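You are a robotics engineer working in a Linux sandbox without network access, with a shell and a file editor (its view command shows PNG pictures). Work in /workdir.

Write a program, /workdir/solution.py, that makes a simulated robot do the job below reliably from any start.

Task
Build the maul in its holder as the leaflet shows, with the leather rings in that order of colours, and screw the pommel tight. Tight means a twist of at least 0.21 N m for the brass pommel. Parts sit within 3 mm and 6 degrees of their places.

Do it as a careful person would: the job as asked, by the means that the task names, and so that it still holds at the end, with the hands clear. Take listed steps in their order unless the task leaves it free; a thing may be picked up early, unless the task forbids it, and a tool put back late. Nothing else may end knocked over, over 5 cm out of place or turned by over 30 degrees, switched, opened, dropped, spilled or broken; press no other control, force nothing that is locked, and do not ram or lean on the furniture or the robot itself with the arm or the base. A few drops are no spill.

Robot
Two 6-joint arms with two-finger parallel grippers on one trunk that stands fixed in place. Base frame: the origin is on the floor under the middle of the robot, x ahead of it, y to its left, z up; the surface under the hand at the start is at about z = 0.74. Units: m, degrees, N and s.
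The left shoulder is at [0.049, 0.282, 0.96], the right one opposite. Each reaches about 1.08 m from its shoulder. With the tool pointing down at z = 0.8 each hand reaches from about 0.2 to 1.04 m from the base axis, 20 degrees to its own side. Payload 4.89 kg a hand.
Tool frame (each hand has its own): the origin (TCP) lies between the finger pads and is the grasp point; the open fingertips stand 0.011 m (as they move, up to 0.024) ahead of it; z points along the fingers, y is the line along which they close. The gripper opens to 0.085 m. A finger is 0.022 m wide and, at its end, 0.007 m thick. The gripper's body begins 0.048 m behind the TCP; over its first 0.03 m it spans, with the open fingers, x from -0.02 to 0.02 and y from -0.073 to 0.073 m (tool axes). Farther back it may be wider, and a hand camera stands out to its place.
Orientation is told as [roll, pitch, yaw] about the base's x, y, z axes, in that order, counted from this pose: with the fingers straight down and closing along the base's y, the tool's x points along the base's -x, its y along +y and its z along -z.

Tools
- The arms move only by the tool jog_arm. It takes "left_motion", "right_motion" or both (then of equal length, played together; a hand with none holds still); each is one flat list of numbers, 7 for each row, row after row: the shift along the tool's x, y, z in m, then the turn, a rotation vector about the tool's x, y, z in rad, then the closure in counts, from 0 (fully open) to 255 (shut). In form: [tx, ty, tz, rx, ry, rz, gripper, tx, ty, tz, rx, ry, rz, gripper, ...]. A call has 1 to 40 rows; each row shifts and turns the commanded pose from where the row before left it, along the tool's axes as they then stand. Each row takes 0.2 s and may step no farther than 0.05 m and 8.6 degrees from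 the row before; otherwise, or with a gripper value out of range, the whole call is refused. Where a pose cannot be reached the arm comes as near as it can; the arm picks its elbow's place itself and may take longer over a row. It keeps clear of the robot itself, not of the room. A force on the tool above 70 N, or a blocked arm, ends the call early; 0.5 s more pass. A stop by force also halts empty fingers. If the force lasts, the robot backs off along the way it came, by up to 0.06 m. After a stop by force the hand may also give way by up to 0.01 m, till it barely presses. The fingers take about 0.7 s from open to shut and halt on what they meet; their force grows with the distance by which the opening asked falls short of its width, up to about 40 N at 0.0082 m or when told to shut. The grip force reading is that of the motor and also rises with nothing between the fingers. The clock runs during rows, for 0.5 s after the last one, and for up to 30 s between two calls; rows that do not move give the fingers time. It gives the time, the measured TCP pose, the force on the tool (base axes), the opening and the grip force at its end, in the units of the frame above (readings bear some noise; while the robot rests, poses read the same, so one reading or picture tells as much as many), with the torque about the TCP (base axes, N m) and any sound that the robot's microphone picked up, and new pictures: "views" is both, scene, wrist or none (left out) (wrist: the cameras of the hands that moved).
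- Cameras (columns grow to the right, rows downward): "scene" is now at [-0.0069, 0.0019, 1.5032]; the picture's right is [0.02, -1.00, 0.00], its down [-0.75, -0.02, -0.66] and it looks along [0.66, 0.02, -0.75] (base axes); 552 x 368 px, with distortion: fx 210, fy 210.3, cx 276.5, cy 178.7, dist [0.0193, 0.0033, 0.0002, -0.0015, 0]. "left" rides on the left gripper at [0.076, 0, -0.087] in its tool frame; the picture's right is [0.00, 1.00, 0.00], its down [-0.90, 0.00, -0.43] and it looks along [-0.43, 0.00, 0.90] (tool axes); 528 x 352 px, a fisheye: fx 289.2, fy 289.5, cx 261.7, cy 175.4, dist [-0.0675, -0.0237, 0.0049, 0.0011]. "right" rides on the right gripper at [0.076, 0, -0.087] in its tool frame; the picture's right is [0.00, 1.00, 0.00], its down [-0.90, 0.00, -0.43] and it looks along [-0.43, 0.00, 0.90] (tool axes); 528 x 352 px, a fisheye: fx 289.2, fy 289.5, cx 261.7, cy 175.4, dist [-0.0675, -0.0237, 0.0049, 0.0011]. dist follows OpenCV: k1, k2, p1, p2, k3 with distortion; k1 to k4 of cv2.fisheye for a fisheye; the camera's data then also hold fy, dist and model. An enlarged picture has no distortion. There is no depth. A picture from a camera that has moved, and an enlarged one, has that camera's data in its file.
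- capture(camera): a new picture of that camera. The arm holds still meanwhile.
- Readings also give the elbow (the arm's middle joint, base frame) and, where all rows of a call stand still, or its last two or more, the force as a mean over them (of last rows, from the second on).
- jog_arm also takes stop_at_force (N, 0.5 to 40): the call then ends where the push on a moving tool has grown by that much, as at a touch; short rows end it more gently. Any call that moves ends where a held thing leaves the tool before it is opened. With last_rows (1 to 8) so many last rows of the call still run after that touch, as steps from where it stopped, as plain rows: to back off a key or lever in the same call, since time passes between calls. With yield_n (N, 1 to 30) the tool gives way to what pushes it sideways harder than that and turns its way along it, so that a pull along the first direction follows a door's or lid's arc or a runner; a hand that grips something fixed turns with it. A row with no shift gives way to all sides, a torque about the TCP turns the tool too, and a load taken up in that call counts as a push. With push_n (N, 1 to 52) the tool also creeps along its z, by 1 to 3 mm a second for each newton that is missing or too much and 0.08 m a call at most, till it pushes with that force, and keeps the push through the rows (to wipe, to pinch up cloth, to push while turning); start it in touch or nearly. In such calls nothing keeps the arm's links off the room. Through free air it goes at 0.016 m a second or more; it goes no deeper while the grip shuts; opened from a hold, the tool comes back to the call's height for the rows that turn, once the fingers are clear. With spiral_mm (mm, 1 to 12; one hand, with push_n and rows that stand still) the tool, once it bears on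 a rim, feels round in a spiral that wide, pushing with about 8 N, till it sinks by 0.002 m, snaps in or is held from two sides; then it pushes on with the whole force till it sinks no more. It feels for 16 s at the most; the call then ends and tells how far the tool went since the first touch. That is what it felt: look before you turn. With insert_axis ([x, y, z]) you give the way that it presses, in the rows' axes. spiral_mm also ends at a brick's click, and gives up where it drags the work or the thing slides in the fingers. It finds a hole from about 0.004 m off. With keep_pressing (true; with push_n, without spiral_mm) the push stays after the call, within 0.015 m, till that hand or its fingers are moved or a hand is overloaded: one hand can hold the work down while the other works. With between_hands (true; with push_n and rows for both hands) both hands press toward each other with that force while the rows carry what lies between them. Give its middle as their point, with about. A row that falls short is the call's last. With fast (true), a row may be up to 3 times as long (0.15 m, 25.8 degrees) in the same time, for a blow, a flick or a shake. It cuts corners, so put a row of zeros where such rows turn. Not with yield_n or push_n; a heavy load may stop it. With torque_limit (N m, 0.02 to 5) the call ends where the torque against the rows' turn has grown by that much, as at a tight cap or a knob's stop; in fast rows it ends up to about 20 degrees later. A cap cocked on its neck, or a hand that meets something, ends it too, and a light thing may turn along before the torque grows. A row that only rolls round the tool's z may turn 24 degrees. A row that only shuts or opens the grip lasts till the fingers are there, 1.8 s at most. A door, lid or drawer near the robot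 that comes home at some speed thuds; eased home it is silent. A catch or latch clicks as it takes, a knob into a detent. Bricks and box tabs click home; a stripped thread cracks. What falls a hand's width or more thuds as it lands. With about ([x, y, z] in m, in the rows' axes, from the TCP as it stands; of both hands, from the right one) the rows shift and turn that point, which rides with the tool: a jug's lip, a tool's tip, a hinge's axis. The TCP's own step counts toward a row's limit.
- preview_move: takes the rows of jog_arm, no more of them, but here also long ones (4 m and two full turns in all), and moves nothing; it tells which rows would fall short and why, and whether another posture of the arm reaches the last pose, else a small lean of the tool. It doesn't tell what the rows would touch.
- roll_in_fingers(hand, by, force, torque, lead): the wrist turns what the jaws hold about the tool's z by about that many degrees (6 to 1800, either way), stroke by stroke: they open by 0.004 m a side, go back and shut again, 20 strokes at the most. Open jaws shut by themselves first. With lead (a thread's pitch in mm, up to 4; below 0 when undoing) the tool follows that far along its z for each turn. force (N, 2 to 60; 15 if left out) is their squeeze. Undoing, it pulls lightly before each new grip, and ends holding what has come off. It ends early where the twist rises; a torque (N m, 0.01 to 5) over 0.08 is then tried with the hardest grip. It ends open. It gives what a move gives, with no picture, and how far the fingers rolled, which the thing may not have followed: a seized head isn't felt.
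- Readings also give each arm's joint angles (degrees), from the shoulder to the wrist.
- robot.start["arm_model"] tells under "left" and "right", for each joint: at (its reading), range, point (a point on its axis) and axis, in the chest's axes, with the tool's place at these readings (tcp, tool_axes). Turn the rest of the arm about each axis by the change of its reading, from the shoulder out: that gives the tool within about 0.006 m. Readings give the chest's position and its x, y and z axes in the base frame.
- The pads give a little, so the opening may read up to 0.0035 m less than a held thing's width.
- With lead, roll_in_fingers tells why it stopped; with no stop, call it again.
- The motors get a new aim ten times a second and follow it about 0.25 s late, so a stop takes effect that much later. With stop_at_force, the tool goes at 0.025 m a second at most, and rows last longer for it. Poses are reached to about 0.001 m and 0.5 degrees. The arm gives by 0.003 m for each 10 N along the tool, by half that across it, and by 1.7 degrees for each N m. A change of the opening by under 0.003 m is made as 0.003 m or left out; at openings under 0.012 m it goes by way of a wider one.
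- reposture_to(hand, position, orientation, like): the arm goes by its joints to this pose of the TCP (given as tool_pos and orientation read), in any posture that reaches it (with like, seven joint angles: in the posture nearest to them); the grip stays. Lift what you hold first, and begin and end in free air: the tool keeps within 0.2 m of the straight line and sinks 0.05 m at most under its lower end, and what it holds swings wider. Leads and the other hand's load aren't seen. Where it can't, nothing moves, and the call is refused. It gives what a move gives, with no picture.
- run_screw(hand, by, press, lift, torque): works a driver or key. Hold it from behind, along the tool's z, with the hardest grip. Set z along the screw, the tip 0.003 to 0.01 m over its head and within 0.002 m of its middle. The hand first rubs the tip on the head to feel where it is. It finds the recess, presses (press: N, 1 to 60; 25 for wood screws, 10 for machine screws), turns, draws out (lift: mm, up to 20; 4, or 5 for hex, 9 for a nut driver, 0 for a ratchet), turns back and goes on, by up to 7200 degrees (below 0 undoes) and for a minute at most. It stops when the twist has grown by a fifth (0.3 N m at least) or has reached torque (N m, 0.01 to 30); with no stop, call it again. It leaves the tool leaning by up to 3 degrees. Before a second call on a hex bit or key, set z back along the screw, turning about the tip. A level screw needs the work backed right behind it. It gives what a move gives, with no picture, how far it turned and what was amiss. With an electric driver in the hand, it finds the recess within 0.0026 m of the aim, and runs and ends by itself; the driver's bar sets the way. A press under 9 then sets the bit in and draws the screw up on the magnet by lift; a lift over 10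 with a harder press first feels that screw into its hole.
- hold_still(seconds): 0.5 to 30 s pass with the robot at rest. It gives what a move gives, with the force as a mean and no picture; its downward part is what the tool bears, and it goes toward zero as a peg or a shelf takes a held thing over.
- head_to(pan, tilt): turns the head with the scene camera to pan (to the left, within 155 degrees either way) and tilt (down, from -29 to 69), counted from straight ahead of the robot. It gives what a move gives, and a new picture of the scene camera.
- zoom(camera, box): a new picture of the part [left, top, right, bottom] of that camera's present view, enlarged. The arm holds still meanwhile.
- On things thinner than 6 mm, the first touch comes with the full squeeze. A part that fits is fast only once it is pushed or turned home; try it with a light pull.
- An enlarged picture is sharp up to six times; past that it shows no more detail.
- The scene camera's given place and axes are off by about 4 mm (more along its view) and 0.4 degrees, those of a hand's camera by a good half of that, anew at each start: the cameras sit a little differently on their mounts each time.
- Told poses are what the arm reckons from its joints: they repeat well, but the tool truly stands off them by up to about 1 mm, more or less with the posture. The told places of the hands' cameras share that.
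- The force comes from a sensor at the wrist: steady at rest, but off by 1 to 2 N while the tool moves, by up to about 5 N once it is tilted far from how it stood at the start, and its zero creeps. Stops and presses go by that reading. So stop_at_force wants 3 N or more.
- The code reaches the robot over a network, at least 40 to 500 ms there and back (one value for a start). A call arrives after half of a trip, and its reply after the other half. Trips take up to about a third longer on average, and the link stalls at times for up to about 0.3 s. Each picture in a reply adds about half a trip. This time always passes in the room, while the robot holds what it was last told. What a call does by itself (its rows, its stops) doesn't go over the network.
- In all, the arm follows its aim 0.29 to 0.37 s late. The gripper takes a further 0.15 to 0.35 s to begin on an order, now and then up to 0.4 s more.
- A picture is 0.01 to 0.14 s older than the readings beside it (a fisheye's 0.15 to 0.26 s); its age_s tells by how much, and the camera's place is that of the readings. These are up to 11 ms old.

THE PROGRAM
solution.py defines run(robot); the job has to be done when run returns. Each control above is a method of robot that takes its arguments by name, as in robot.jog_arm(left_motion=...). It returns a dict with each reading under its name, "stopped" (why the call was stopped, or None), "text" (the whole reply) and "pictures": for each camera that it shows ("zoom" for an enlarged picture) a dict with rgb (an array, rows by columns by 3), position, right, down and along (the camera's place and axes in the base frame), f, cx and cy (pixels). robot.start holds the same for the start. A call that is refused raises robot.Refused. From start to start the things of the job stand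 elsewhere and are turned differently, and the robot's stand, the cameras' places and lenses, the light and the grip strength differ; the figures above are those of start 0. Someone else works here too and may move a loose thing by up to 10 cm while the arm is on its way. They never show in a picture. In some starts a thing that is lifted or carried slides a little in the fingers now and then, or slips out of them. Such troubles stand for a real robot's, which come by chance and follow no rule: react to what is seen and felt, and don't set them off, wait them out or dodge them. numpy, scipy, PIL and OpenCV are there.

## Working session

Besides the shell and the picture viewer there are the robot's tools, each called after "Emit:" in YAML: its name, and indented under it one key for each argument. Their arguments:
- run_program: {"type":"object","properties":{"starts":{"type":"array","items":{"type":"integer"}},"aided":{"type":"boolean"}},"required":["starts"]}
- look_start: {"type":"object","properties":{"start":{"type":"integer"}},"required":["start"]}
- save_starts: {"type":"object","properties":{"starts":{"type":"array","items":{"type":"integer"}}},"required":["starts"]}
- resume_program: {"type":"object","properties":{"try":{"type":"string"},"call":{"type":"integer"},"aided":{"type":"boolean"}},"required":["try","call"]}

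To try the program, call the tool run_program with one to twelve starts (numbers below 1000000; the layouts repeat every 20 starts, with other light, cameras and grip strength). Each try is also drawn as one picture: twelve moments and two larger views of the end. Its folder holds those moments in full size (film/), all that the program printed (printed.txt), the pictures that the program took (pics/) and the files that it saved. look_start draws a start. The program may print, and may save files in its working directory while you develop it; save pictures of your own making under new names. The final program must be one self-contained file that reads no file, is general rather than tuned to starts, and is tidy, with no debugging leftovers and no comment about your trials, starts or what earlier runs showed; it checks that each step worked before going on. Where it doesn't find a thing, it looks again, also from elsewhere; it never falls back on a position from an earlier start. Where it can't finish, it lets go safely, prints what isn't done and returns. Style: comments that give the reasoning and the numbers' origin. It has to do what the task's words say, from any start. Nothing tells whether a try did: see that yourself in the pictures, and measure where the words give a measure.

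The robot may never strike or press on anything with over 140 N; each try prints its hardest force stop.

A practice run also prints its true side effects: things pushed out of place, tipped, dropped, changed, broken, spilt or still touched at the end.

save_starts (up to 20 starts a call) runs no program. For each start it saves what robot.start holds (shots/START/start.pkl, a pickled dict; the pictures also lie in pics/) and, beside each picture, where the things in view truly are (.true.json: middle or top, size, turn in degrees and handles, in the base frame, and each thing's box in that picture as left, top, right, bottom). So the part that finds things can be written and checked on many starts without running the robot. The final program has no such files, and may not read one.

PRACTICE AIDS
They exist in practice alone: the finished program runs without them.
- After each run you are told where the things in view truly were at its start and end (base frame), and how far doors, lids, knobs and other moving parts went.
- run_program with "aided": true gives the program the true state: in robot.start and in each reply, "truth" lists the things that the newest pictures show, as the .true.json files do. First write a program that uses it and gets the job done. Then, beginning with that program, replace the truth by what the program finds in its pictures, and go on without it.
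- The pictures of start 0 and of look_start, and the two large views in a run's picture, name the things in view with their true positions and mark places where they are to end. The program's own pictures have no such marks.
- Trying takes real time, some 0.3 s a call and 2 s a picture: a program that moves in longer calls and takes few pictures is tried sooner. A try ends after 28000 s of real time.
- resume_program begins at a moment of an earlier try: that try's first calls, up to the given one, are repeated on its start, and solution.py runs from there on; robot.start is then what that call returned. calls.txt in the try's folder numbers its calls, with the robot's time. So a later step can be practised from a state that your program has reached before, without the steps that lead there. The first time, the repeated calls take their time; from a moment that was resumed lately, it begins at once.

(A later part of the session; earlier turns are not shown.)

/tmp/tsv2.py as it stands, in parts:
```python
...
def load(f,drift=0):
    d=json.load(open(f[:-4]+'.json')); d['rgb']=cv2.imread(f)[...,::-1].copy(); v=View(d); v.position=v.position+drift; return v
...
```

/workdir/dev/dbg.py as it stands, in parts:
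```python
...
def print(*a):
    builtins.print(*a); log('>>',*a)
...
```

View /tmp/a.png

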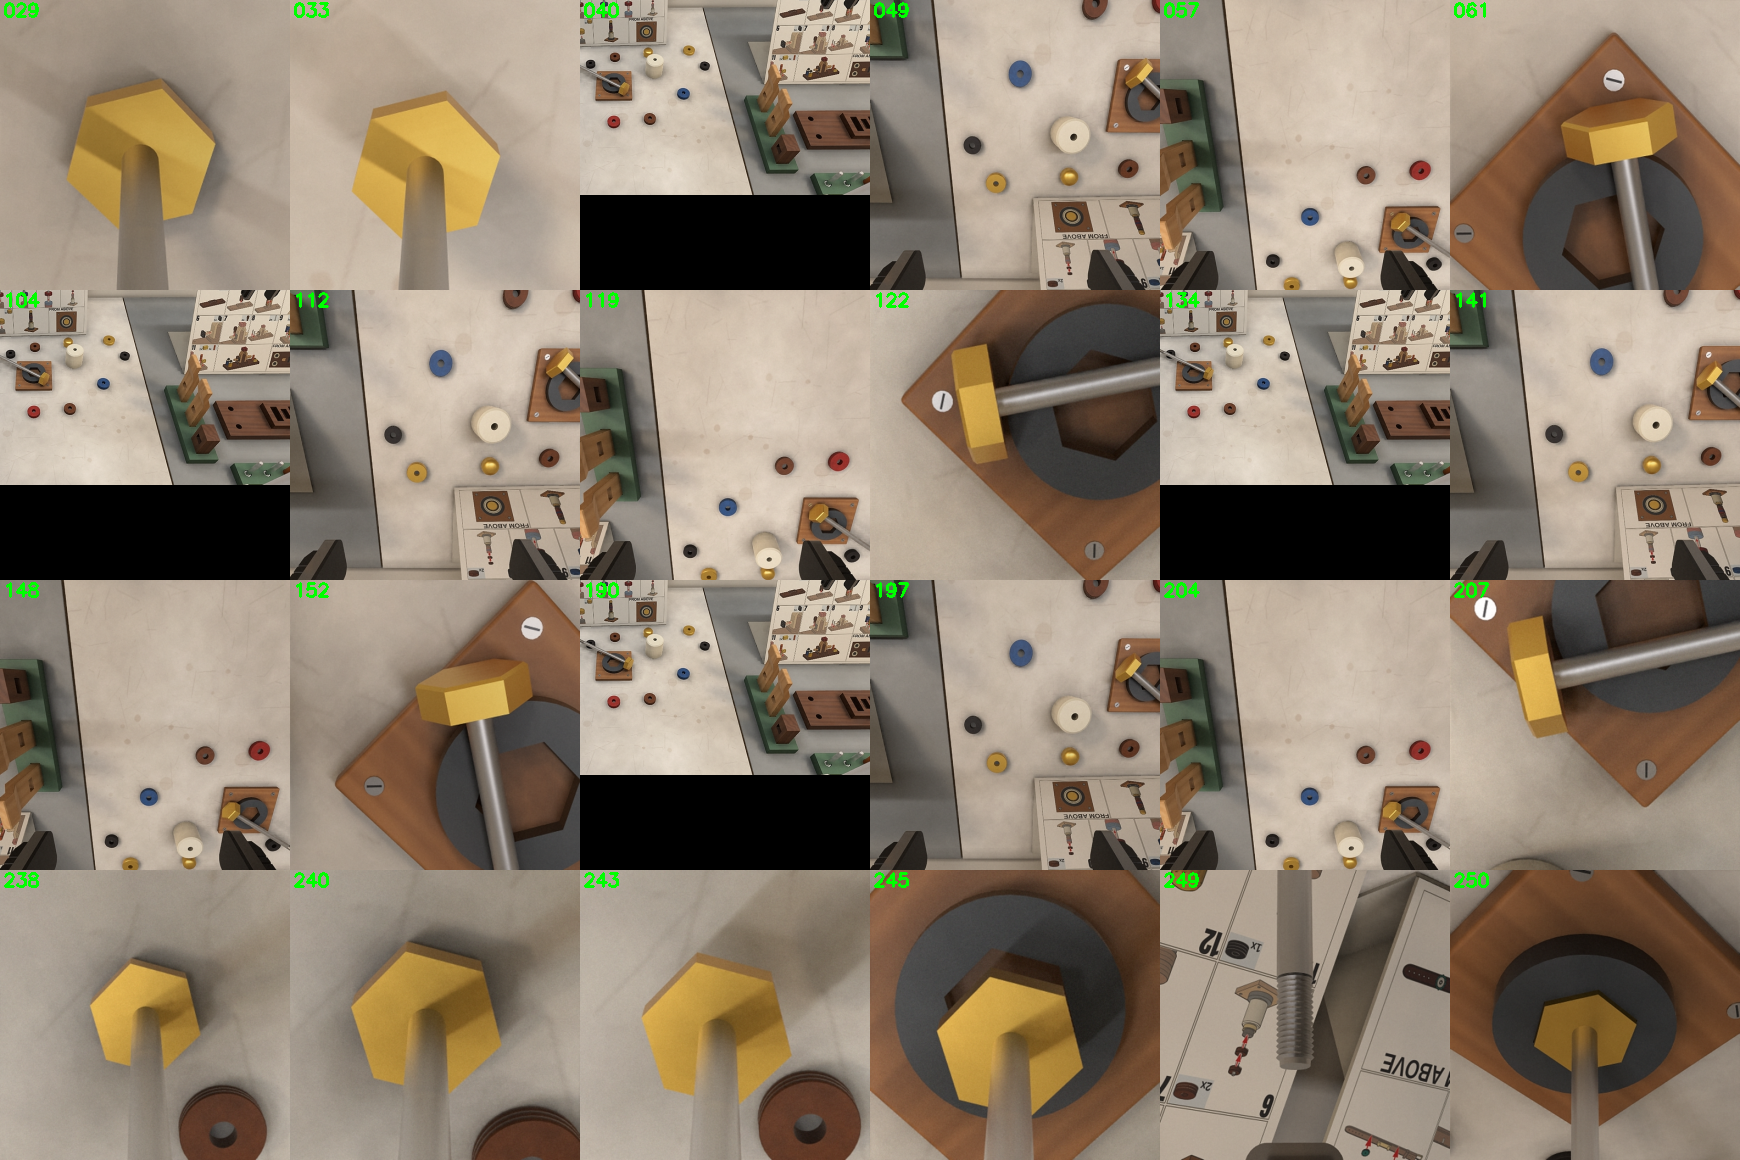

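View /tmp/b.png

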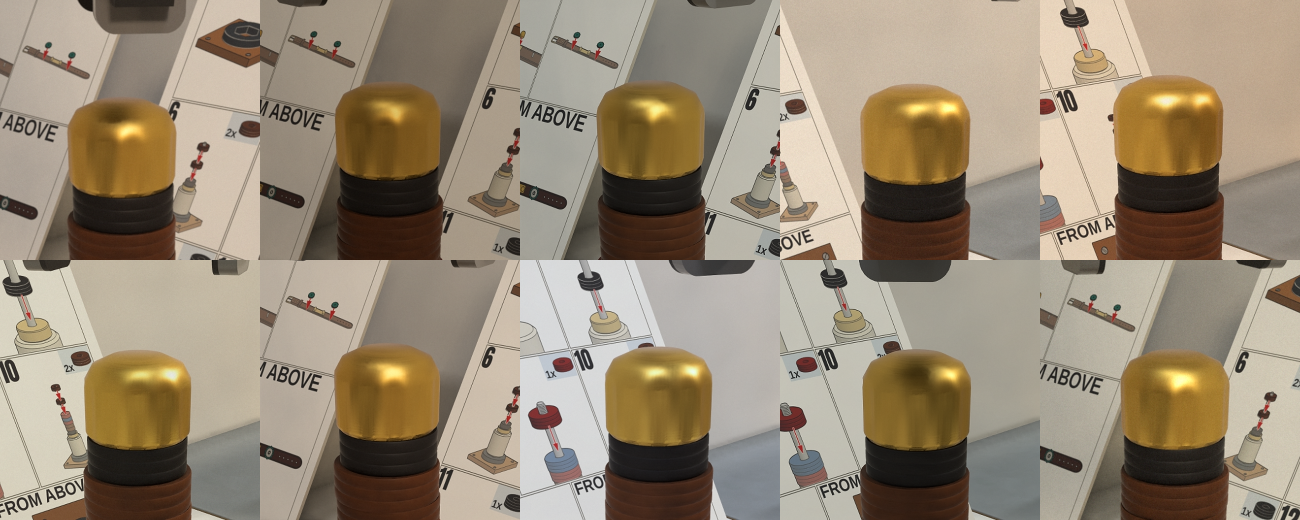

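```bash
cd /workdir && cat dev/tw_head.py | head -60; f=$(ls shots/*/pics/*scene*.true.json | head -1); python3 -c "
import json,sys
d=json.load(open('$f'))
d=d if isinstance(d,list) else d.get('things',d)
print([x for x in d if 'pommel' in str(x)])"; tail -5 runs/058_start65/calls.txt
```

```text
import numpy as np
class T:
    def __init__(s,robot):
        s.robot=robot; st=robot.start
        s.h=max(('left','right'),key=lambda h:st[h+'_finger_force']); s.o='left' if s.h=='right' else 'right'; s.z=0; s.a0=None
    def go(s,deg,c=255,still=1,dz=0,**k):
        n=int(abs(deg)/23)+1
        s.r=s.robot.jog_arm(**{s.h+'_motion':[0,0,dz/n,0,0,float(np.radians(deg/n)),c]*n+[0,0,0,0,0,0,c]*still},**k)
        return s.r[s.h+'_ft_torque'][2]-s.z
    def zero(s):
        s.z=0; s.go(0,130,3); a=s.go(0,130); s.go(0,255,3); b=s.go(0,255); s.z=(a+b)/2
    def ang(s):
        t={x['name']:x['yaw'] for x in s.robot.capture(camera=s.o)['truth']}
        a=-t.get('brass pommel',np.nan)
        if s.a0 is None: s.a0=a
        return (a-s.a0+180)%360-180
[{'name': 'brass pommel', 'centre': [0.648, -0.189, 0.752], 'size': [0.032, 0.032, 0.024], 'yaw': 16.0, 'tilt': 0, 'foot_top_z': [0.74, 0.764], 'box': [314, 177, 322, 184]}]
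322 784.0 s jog_arm
323 786.3 s jog_arm
324 786.5 s zoom
325 789.6 s jog_arm
326 793.4 s jog_arm
```

```bash
cd /workdir && cmp solution.py dev/final_058.py && echo same && wc solution.py && ls && ls dev | head -100 && cat dev/tw_head.py
```

```text
same
 1568 10456 83210 solution.py
dev
mk.sh
pics
runs
shots
solution.py
src
start0
base.py
cal.pkl
cal1.py
cal2.py
cal3.py
calf.pkl
cock2.py
dbg.py
drop.py
e1.py
e2.py
e3.py
e4.py
e5.py
e6.py
e7.py
e8.py
ed.py
final_035.py
final_039.py
final_042.py
final_056.py
final_058.py
fit0.py
geo.py
k1.py
l1.py
lib0.py
lib1.py
mkdrop.sh
mont.py
p1.py
p2.py
p3.py
peek.py
peek2.py
q1.py
q2.py
q3.py
q4.py
r1.py
r2.py
r3.py
r4.py
r5.py
r6.py
refit.py
rodcock.py
rodrim.py
rodslip.py
s1.py
s2.py
s3.py
s4.py
s5.py
s6.py
s7.py
slides.py
src_v1
src_v2
src_v3
src_v4
src_v5
src_v6
src_v7
topple.py
tw_head.py
import numpy as np
class T:
    def __init__(s,robot):
        s.robot=robot; st=robot.start
        s.h=max(('left','right'),key=lambda h:st[h+'_finger_force']); s.o='left' if s.h=='right' else 'right'; s.z=0; s.a0=None
    def go(s,deg,c=255,still=1,dz=0,**k):
        n=int(abs(deg)/23)+1
        s.r=s.robot.jog_arm(**{s.h+'_motion':[0,0,dz/n,0,0,float(np.radians(deg/n)),c]*n+[0,0,0,0,0,0,c]*still},**k)
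        return s.r[s.h+'_ft_torque'][2]-s.z
    def zero(s):
        s.z=0; s.go(0,130,3); a=s.go(0,130); s.go(0,255,3); b=s.go(0,255); s.z=(a+b)/2
    def ang(s):
        t={x['name']:x['yaw'] for x in s.robot.capture(camera=s.o)['truth']}
        a=-t.get('brass pommel',np.nan)
        if s.a0 is None: s.a0=a
        return (a-s.a0+180)%360-180
```

```bash
cd /workdir && sed -n 1,420p solution.py
```

```text
"""Build the stacked leather maul in its holder and screw the pommel tight.

The head camera finds the parts and whatever stands around them. A hand camera then measures
each part before it is gripped. The fits are close (0.4 mm a side), so each part is lined up by
comparing it with the rod, or the rod with the socket, within the same picture: errors of the
cameras' and the arms' told places cancel that way. Parts are led down to their seats, not dropped.

Lengths are in m and angles in degrees. A hand's pose is [x, y, z, yaw, tilt]; at a positive tilt
the fingers lean towards the yaw's direction and the camera hangs underneath.
"""
import functools
import itertools
from dataclasses import dataclass, replace

import cv2
import numpy as np
from scipy import ndimage
from scipy.optimize import least_squares
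from scipy.spatial.transform import Rotation

# ---- The kit, measured in close-up pictures ----------------------------------------------------
TABLE = 0.74                                  # from the robot's data
PLATE_SIDE, PLATE_HEIGHT = 0.110, 0.012       # the holder's wooden plate
SOCKET_WIDTH, SOCKET_DEPTH, SOCKET_FLATS = 0.072, 0.011, 0.0368
FOOT_FLATS, FOOT_HEIGHT = 0.036, 0.0125       # the rod's hexagonal brass foot
ROD_WIDTH, ROD_LENGTH, BORE = 0.010, 0.199, 0.0108
PITCH = 1.5                                   # mm, of the M10 thread
RING_HEIGHT = 0.011
SIZE = {                                      # width, height
    "rod": (0.0416, ROD_LENGTH), "head": (0.054, 0.062), "ferrule": (0.039, 0.012),
    "black": (0.031, RING_HEIGHT), "brown": (0.034, RING_HEIGHT), "red": (0.036, RING_HEIGHT),
    "blue": (0.037, RING_HEIGHT), "pommel": (0.032, 0.024)}
# The leaflet's steps, from the bottom up.
ORDER = ["rod", "head", "ferrule", "black", "brown", "brown", "red", "blue", "red", "brown", "brown", "black",
         "pommel"]

RINGS = ("black", "brown", "red", "blue")
ONE_WAY_UP = ("rod", "pommel")                # the others are alike at both ends
NAME = {kind: kind + " ring" * (kind in RINGS) for kind in ORDER}
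# Colours as logarithms against the bare table: brightness, red over green, green over blue.
COLOUR = {"black": (-1.45, 0.03, -0.02), "brown": (-1.05, 0.46, 0.33), "red": (-1.05, 1.05, 0.08),
          "blue": (-0.85, -0.45, -0.47), "head": (0.16, 0.0, 0.03), "holder": (-1.0, -0.03, -0.05),
          "ferrule": (-0.5, 0.22, 0.75), "rod": (-0.5, 0.21, 0.72), "pommel": (-0.35, 0.17, 0.56)}

X, Y, Z = np.eye(3)


class Trouble(Exception):
    """A step did not work out; the caller may try it again."""


SETBACKS = (Trouble, ValueError, cv2.error)       # the last two: a fit to a picture that shows something else


def turn(axis, degrees):
    return Rotation.from_rotvec(np.radians(degrees) * np.asarray(axis, float)).as_matrix()


def unit(v):
    return v / (np.linalg.norm(v, axis=-1, keepdims=True) + 1e-12)


def span(a, b):
    """Distance of two places as seen from above."""
    return float(np.hypot(a[0] - b[0], a[1] - b[1]))


def tool_axes(yaw, tilt, roll=0.0):
    return turn(Z, yaw) @ turn(Y, -tilt) @ turn(X, roll) @ np.diag([-1.0, 1.0, -1.0])


def heading(yaw):
    return turn(Z, yaw)[:, 0]


def yaw_of(direction):
    return float(np.degrees(np.arctan2(direction[1], direction[0])))


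def raised(pose, by):
    return pose + [0, 0, by, 0, 0]


def fingertip(width):
    """How far the tips stand ahead of the TCP: they swing on links of 57 mm, 11 mm ahead when open."""
    return np.sqrt(0.05715 ** 2 - (width / 2 - 0.0056) ** 2) - 0.0327


# ---- Shapes: what a thing's edges are, about the middle of its underside -------------------------
def circle(width, z, n=48):
    a = np.linspace(0, 2 * np.pi, n + 1)
    return np.stack([width / 2 * np.cos(a), width / 2 * np.sin(a), np.full(n + 1, z)], 1)


def hexagon(flats, z):
    return circle(flats * 2 / np.sqrt(3), z, 6) @ turn(Z, 30).T


def lathe(*profile):
    return np.vstack([circle(width, z) for width, z in profile])


def block(xs, ys, zs):
    return np.array(list(itertools.product(xs, ys, zs)), float)


@dataclass
class Shape:
    body: np.ndarray = None      # points whose hull gives the outline
    lines: tuple = ()            # further edges, on its end faces
    hollow: np.ndarray = None    # points whose hull holds no usable edges
    cut: bool = False            # whether the thing goes on below the body's lowest points
    stem: "Shape" = None         # a second body that stands on the first


def bored(kind, chamfer=0.0, less=0.0):
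    width, height = SIZE[kind][0] - less, SIZE[kind][1]
    face = width - 2 * chamfer
    return Shape(lathe((face, 0), (width, chamfer), (width, height - chamfer), (face, height)),
                 tuple(circle(across, z) for across in (BORE, face) for z in (0, height)))


SHAPE = {kind: bored(kind, less=0.0004) for kind in RINGS}        # blur eats that much of a dark thing's width
SHAPE["head"] = bored("head", 0.0025)
SHAPE["ferrule"] = bored("ferrule", 0.001)
SHAPE["pommel"] = Shape(lathe((0.029, 0), (0.0317, 0.0015), (0.0317, 0.016), (0.028, 0.0205), (0.020, 0.0232),
                              (0.008, 0.024)), (circle(BORE, 0), circle(0.029, 0)))
FOOT = Shape(np.vstack([hexagon(FOOT_FLATS, 0), hexagon(FOOT_FLATS, FOOT_HEIGHT)]),
             (hexagon(FOOT_FLATS, FOOT_HEIGHT),), hollow=lathe((0.015, FOOT_HEIGHT), (0.022, ROD_LENGTH)))
SHAPE["rod"] = replace(FOOT, stem=Shape(lathe((ROD_WIDTH, FOOT_HEIGHT), (ROD_WIDTH, ROD_LENGTH)), cut=True))
SHAPE["holder"] = Shape(lathe((SOCKET_WIDTH, 0), (SOCKET_WIDTH, SOCKET_DEPTH)),      # the socket on its plate
                        (hexagon(SOCKET_FLATS, SOCKET_DEPTH),))


def rod_end(length):
    """So much of the rod's chamfered end, about the middle of its tip."""
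    return Shape(lathe((0.008, 0), (0.0098, -0.001), (0.0098, -length)), (circle(0.008, 0),), cut=True)


def pad_edges(width):
    """The edges of the finger pads that a hand's own camera sees against the room (tool axes).

    A pad is 22 mm wide and 6.5 mm thick, and its corners are rounded by 5 mm.
    """
    tip, lines = fingertip(width), []
    for side in (1, -1):
        inner, outer = side * width / 2, side * (width / 2 + 0.0065)
        lines += [[[0.005, inner, tip], [-0.005, inner, tip]],
                  [[-0.011, inner, tip - 0.007], [-0.011, inner, tip - 0.030]],
                  [[0.0101, inner + side * 0.001, tip - 0.0022], [0.0101, outer - side * 0.0005, tip - 0.0022]],
                  [[0.011, outer, tip - 0.0055], [0.011, outer, tip - 0.009]]]
    return Shape(lines=tuple(np.array(line) for line in lines))


def grip_width(kind):
    return ROD_WIDTH if kind == "rod" else SIZE[kind][0]


PLUMB = np.cos(np.radians(8))     # closing pads straighten a part that leans less than this


@dataclass(eq=False)
class Part:
    kind: str
    place: np.ndarray            # the middle of its underside
    axes: np.ndarray
    support: float = 1.0

    @property
    def upright(self):
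        return self.axes[2, 2] > PLUMB

    @property
    def on_end(self):
        return abs(self.axes[2, 2]) > PLUMB

    @property
    def middle(self):
        """The middle of its bulk; of the rod, that of the foot."""
        return self.place + self.axes[:, 2] * self.cylinders()[0][2] / 2

    @property
    def lowest(self):
        return np.vstack(self.solids())[:, 2].min()

    def resting(self, spot, level=TABLE):
        """The part in the same attitude, with its middle over a spot and its lowest point at a level."""
        return replace(self, place=self.place + [*(spot - self.middle)[:2], level - self.lowest])

    def settled(self):
        """The part standing exactly on end if it nearly does; one that is alike at both ends then counts as upright."""
        if not self.on_end:
            return self
        flipped = self.kind in ONE_WAY_UP and not self.upright
        axes = turn(Z, yaw_of(self.axes[:, 0])) @ turn(X, 180 * flipped)
        return replace(self, axes=axes, place=self.middle - axes[:, 2] * self.cylinders()[0][2] / 2)

    def cylinders(self):
        """Width, bottom and top of the cylinders that enclose it."""
        if self.kind == "holder":
            return [(PLATE_SIDE * np.sqrt(2), -PLATE_HEIGHT, 0), (SOCKET_WIDTH, 0, SOCKET_DEPTH)]
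        if self.kind == "rod":
            return [(SIZE["rod"][0], 0, FOOT_HEIGHT), (ROD_WIDTH, 0, ROD_LENGTH)]
        return [(SIZE[self.kind][0], 0, SIZE[self.kind][1])]

    def solids(self, margin=0.0):
        return [self.place + lathe((width + 2 * margin, low - margin), (width + 2 * margin, top + margin)) @ self.axes.T
                for width, low, top in self.cylinders()]

    def distance(self, points):
        x, y, z = ((points - self.place) @ self.axes).T
        return np.min([np.hypot(np.maximum(np.hypot(x, y) - width / 2, 0), z - np.clip(z, low, top))
                       for width, low, top in self.cylinders()], axis=0)


# ---- Measuring in pictures ----------------------------------------------------------------------
class View:
    """A picture with its camera; `axes` holds right, down and along as rows."""

    def __init__(self, picture):
        self.rgb, self.position = picture["rgb"], np.array(picture["position"], float)
        u, _, v = np.linalg.svd([picture["right"], picture["down"], picture["along"]])
        self.axes = u @ v
        self.focal = np.array([picture["f"], picture.get("fy", picture["f"])])
        self.centre = np.array([picture["cx"], picture["cy"]])
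        self.size = np.array(self.rgb.shape[1::-1])
        self.fisheye, self.dist = picture.get("model") == "fisheye", picture.get("dist")
        # Scaled by the bright parts, so that one threshold for edges suits any light.
        self.image = self.rgb.astype(np.float32) / np.float32(np.percentile(self.rgb, 85) + 10)

    def project(self, points):
        q = (points - self.position) @ self.axes.T
        flat = q[..., :2] / np.maximum(q[..., 2:], 1e-3)
        if self.dist is not None:
            r = np.linalg.norm(flat, axis=-1, keepdims=True) + 1e-9
            t = np.arctan(r) if self.fisheye else r
            flat = flat * t * (1 + self.dist[0] * t ** 2 + self.dist[1] * t ** 4) / r
        return self.centre + self.focal * flat

    def shows(self, pixels, margin=3):
        return np.all((pixels >= margin) & (pixels <= self.size - 1 - margin), axis=-1)

    def pixel_size(self, point):
        return float(max((point - self.position) @ self.axes[2], 0.01) / self.focal[0])

    def across(self, point):
        """The level direction that lies across the line of sight to a point."""
        return unit(np.cross(Z, point - self.position))

    def colours(self):
        """The picture in the terms of COLOUR; most of what lies round the middle is bare table."""
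        smooth = cv2.GaussianBlur(self.rgb.astype(np.float32), (0, 0), 1.0) + 4
        pixels = smooth[::4, ::4].reshape(-1, 3)
        light = pixels.sum(1)
        white = np.median(pixels[light >= np.percentile(light, 35)], axis=0)
        return np.log(smooth / white) @ np.float32([[1 / 3, 1, 0], [1 / 3, -1, 1], [1 / 3, 0, -1]])

    def colour(self, points):
        return np.median(sample(self.colours(), self.project(points)), axis=0)

    def cover(self, solids, margin=0):
        """Mask of the pixels that these convex solids (each a set of points) take up."""
        mask = np.zeros(self.rgb.shape[:2], np.uint8)
        for solid in solids:
            hull = cv2.convexHull(np.clip(self.project(solid), -1e4, 1e4).round().astype(np.int32))
            cv2.fillConvexPoly(mask, hull, 1)
            if margin:
                cv2.polylines(mask, [hull], True, 1, 2 * margin)
        return mask > 0


def sample(image, pixels):
    """The image's values at these pixels; they are folded into rows, as OpenCV limits a map's sides."""
    count = pixels.size // 2
    folded = np.resize(pixels.astype(np.float32), (count // 1024 + 1, 1024, 2))
    values = cv2.remap(image, folded, None, cv2.INTER_LINEAR, borderMode=cv2.BORDER_REPLICATE)
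    return values.reshape(-1, *image.shape[2:])[:count].reshape(pixels.shape[:-1] + image.shape[2:])


def edge_points(view, shape, place, axes, hidden):
    """Points on the shape's visible edges, in its own axes, and the edges' normals in the picture."""
    lines = []
    if shape.body is not None:
        hull = cv2.convexHull(view.project(place + shape.body @ axes.T).astype(np.float32), returnPoints=False)
        lines.append(shape.body[np.append(hull, hull[0])])
    eye = (view.position - place) @ axes[:, 2]
    for line in shape.lines:       # an end face shows only from beyond that end
        if shape.body is None or (eye - line[0, 2]) * np.sign(line[0, 2] - shape.body[:, 2].mean()) > 0.005:
            lines.append(line)
    drawn = [view.project(place + line @ axes.T) for line in lines]
    lengths = [np.append(0, np.cumsum(np.linalg.norm(np.diff(d, axis=0), axis=1))) for d in drawn]
    spacing = sum(length[-1] for length in lengths) / 200
    points, normals = [], []
    for line, pixels, length in zip(lines, drawn, lengths):
        at = np.arange(spacing / 2, length[-1], spacing)
        piece = np.searchsorted(length, at) - 1
        points.append(np.stack([np.interp(at, length, line[:, k]) for k in range(3)], 1))
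        normals.append(unit(pixels[piece + 1] - pixels[piece])[:, ::-1] * [1, -1])
    points, normals = np.vstack(points), np.vstack(normals)
    pixels = view.project(place + points @ axes.T)
    keep = view.shows(pixels)
    if shape.cut:
        keep &= points[:, 2] > shape.body[:, 2].min() + 0.0005
    solids = list(hidden) + ([] if shape.hollow is None else [place + shape.hollow @ axes.T])
    column, row = pixels[keep].round().astype(int).T
    keep[keep] = ~view.cover(solids, 2)[row, column]
    if shape.stem:
        more_points, more_normals = edge_points(view, shape.stem, place, axes, hidden)
        return np.vstack([points[keep], more_points]), np.vstack([normals[keep], more_normals])
    return points[keep], normals[keep]


def nearest_edges(smooth, pixels, normals, reach):
    """For each pixel the clearest step in colour along its normal: how far off, and how clear (0 to 1)."""
    offsets = np.arange(-reach - 1.5, reach + 1.6, 0.5)
    beside = normals[:, None, None, ::-1] * [1, -1] * np.arange(-2, 3)[:, None]
    profile = sample(smooth, pixels[:, None, None] + normals[:, None, None] * offsets[:, None, None] + beside).mean(2)
    slope = np.linalg.norm(profile[:, 3:] - profile[:, :-3], axis=2) / 1.5
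    offsets = offsets[2:-2][:slope.shape[1] - 2] + 0.25
    before, here, after = slope[:, :-2], slope[:, 1:-1], slope[:, 2:]
    peaks = (here > before) & (here >= after)
    best = np.argmax(peaks * here * np.exp(-(offsets / reach) ** 2), 1)
    before, here, after, found = (a[np.arange(len(best)), best] for a in (before, here, after, peaks))
    between = 0.25 * (before - after) / np.minimum(before - 2 * here + after, -1e-9)
    # Grain gives slopes up to about 0.01 a pixel; a real edge has 0.04 or more.
    return offsets[best] + found * between, found * np.clip((here - 0.008) / 0.03, 0, 1)


@dataclass
class Fit:
    place: np.ndarray
    axes: np.ndarray
    support: float       # the share of the shape's visible edges that the picture bears out


def locate(view, shape, place, axes, shifts, turns=(), hidden=()):
    """Fit a shape to the edges in a picture, beginning at a guessed place and attitude.

    `shifts` and `turns` list (direction, how far the guess may be off). The first two shifts and
    the first turn are searched on a grid; then all are refined by robust least squares.
    """
    reach = np.array([r for _, r in [*shifts, *turns]], float)
    shift_axes = np.array([a for a, _ in shifts])
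    turn_axes = np.array([a for a, _ in turns]).reshape(-1, 3)

    def posed(x):
        x = x * reach
        return place + x[:len(shifts)] @ shift_axes, turn(x[len(shifts):] @ turn_axes, 1) @ axes

    def drawn(x, points):
        p, a = posed(x)
        return view.project(p + points @ a.T)

    pixel = view.pixel_size(place)
    step = max(1.5, reach[:2].max() / pixel / 22)
    blurred = cv2.GaussianBlur(view.image, (0, 0), 0.7 * step)
    slopes = [cv2.Sobel(blurred, cv2.CV_32F, *d) * np.float32(step / 8) for d in ((1, 0), (0, 1))]
    ticks = [np.linspace(-1, 1, 2 * int(np.ceil(r / pixel / step)) + 1) for r in reach[:2]]
    grid = np.array(list(itertools.product(*ticks)))
    sweep = 0
    if turns:
        outline = np.vstack(shape.lines) if shape.body is None else (shape.stem or shape).body
        lever = np.linalg.norm(outline, axis=1).mean()
        sweep = min(8, int(np.radians(reach[len(shifts)]) * lever / pixel / step / 2))
    x, best = np.zeros(len(reach)), -1.0
    for share in np.arange(-sweep, sweep + 1) / max(sweep, 1):
        candidate = np.zeros(len(reach))
        candidate[len(shifts):len(shifts) + 1] = share
        p, a = posed(candidate)
        points, normals = (v[::2] for v in edge_points(view, shape, p, a, hidden))
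        if len(points) < 8:
            continue
        pixels = view.project(p + ((grid * reach[:2]) @ shift_axes[:2])[:, None] + points @ a.T)
        along = sum(sample(s, pixels) * n[:, None] for s, n in zip(slopes, normals.T))
        # The square root lets many faint edges count for more than a few strong ones of other things.
        score = (np.sqrt(np.minimum(np.linalg.norm(along, axis=2), 0.25)) * view.shows(pixels)).mean(1)
        if score.max() > best:
            best, candidate[:2] = score.max(), grid[score.argmax()]
            x = candidate
    smooth = cv2.GaussianBlur(view.image, (0, 0), 0.9)
    for search in (2 * step + 2, step + 2, 3, 2.5):
        points, normals = edge_points(view, shape, *posed(x), hidden)
        if len(points) < 16:
            return Fit(place, axes, 0.0)
        pixels = drawn(x, points)
        offsets, clear = nearest_edges(smooth, pixels, normals, np.ceil(search))

        def misfit(x):
            return np.sum((drawn(x, points) - pixels) * normals, 1) - offsets

        x = least_squares(lambda x: np.append(clear * misfit(x), 2 * x), x, loss="soft_l1",
                          f_scale=max(0.5, search / 8), max_nfev=20).x
    close = np.abs(misfit(x)) < max(1.2, 0.00025 / pixel)
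    return Fit(*posed(x), float(np.mean(close * (clear > 0.2))))


# ---- An arm with its hand and camera --------------------------------------------------------------
class Link:
    """The line to the robot; it keeps the newest readings."""

    def __init__(self, robot):
        self.robot, self.readings = robot, dict(robot.start)

    def call(self, tool, **arguments):
        try:
            reply = getattr(self.robot, tool)(**arguments)
        except self.robot.Refused as refusal:
            raise Trouble(f"{tool} was refused: {refusal}") from None
        self.readings.update(reply)
        return reply

    def zoom(self, name, camera, points, least):
        """An enlarged picture round the points; `least` is the width in pixels of the sharpest one."""
        pixels = camera.project(np.asarray(points))
        half = np.minimum(np.maximum(np.ptp(pixels, axis=0), least) / 2, camera.size / 2)
        middle = np.clip((pixels.min(0) + pixels.max(0)) / 2, half, camera.size - half)
        box = [int(round(v)) for v in (*(middle - half), *(middle + half))]
        return View(self.call("zoom", camera=name, box=box)["pictures"]["zoom"])
```

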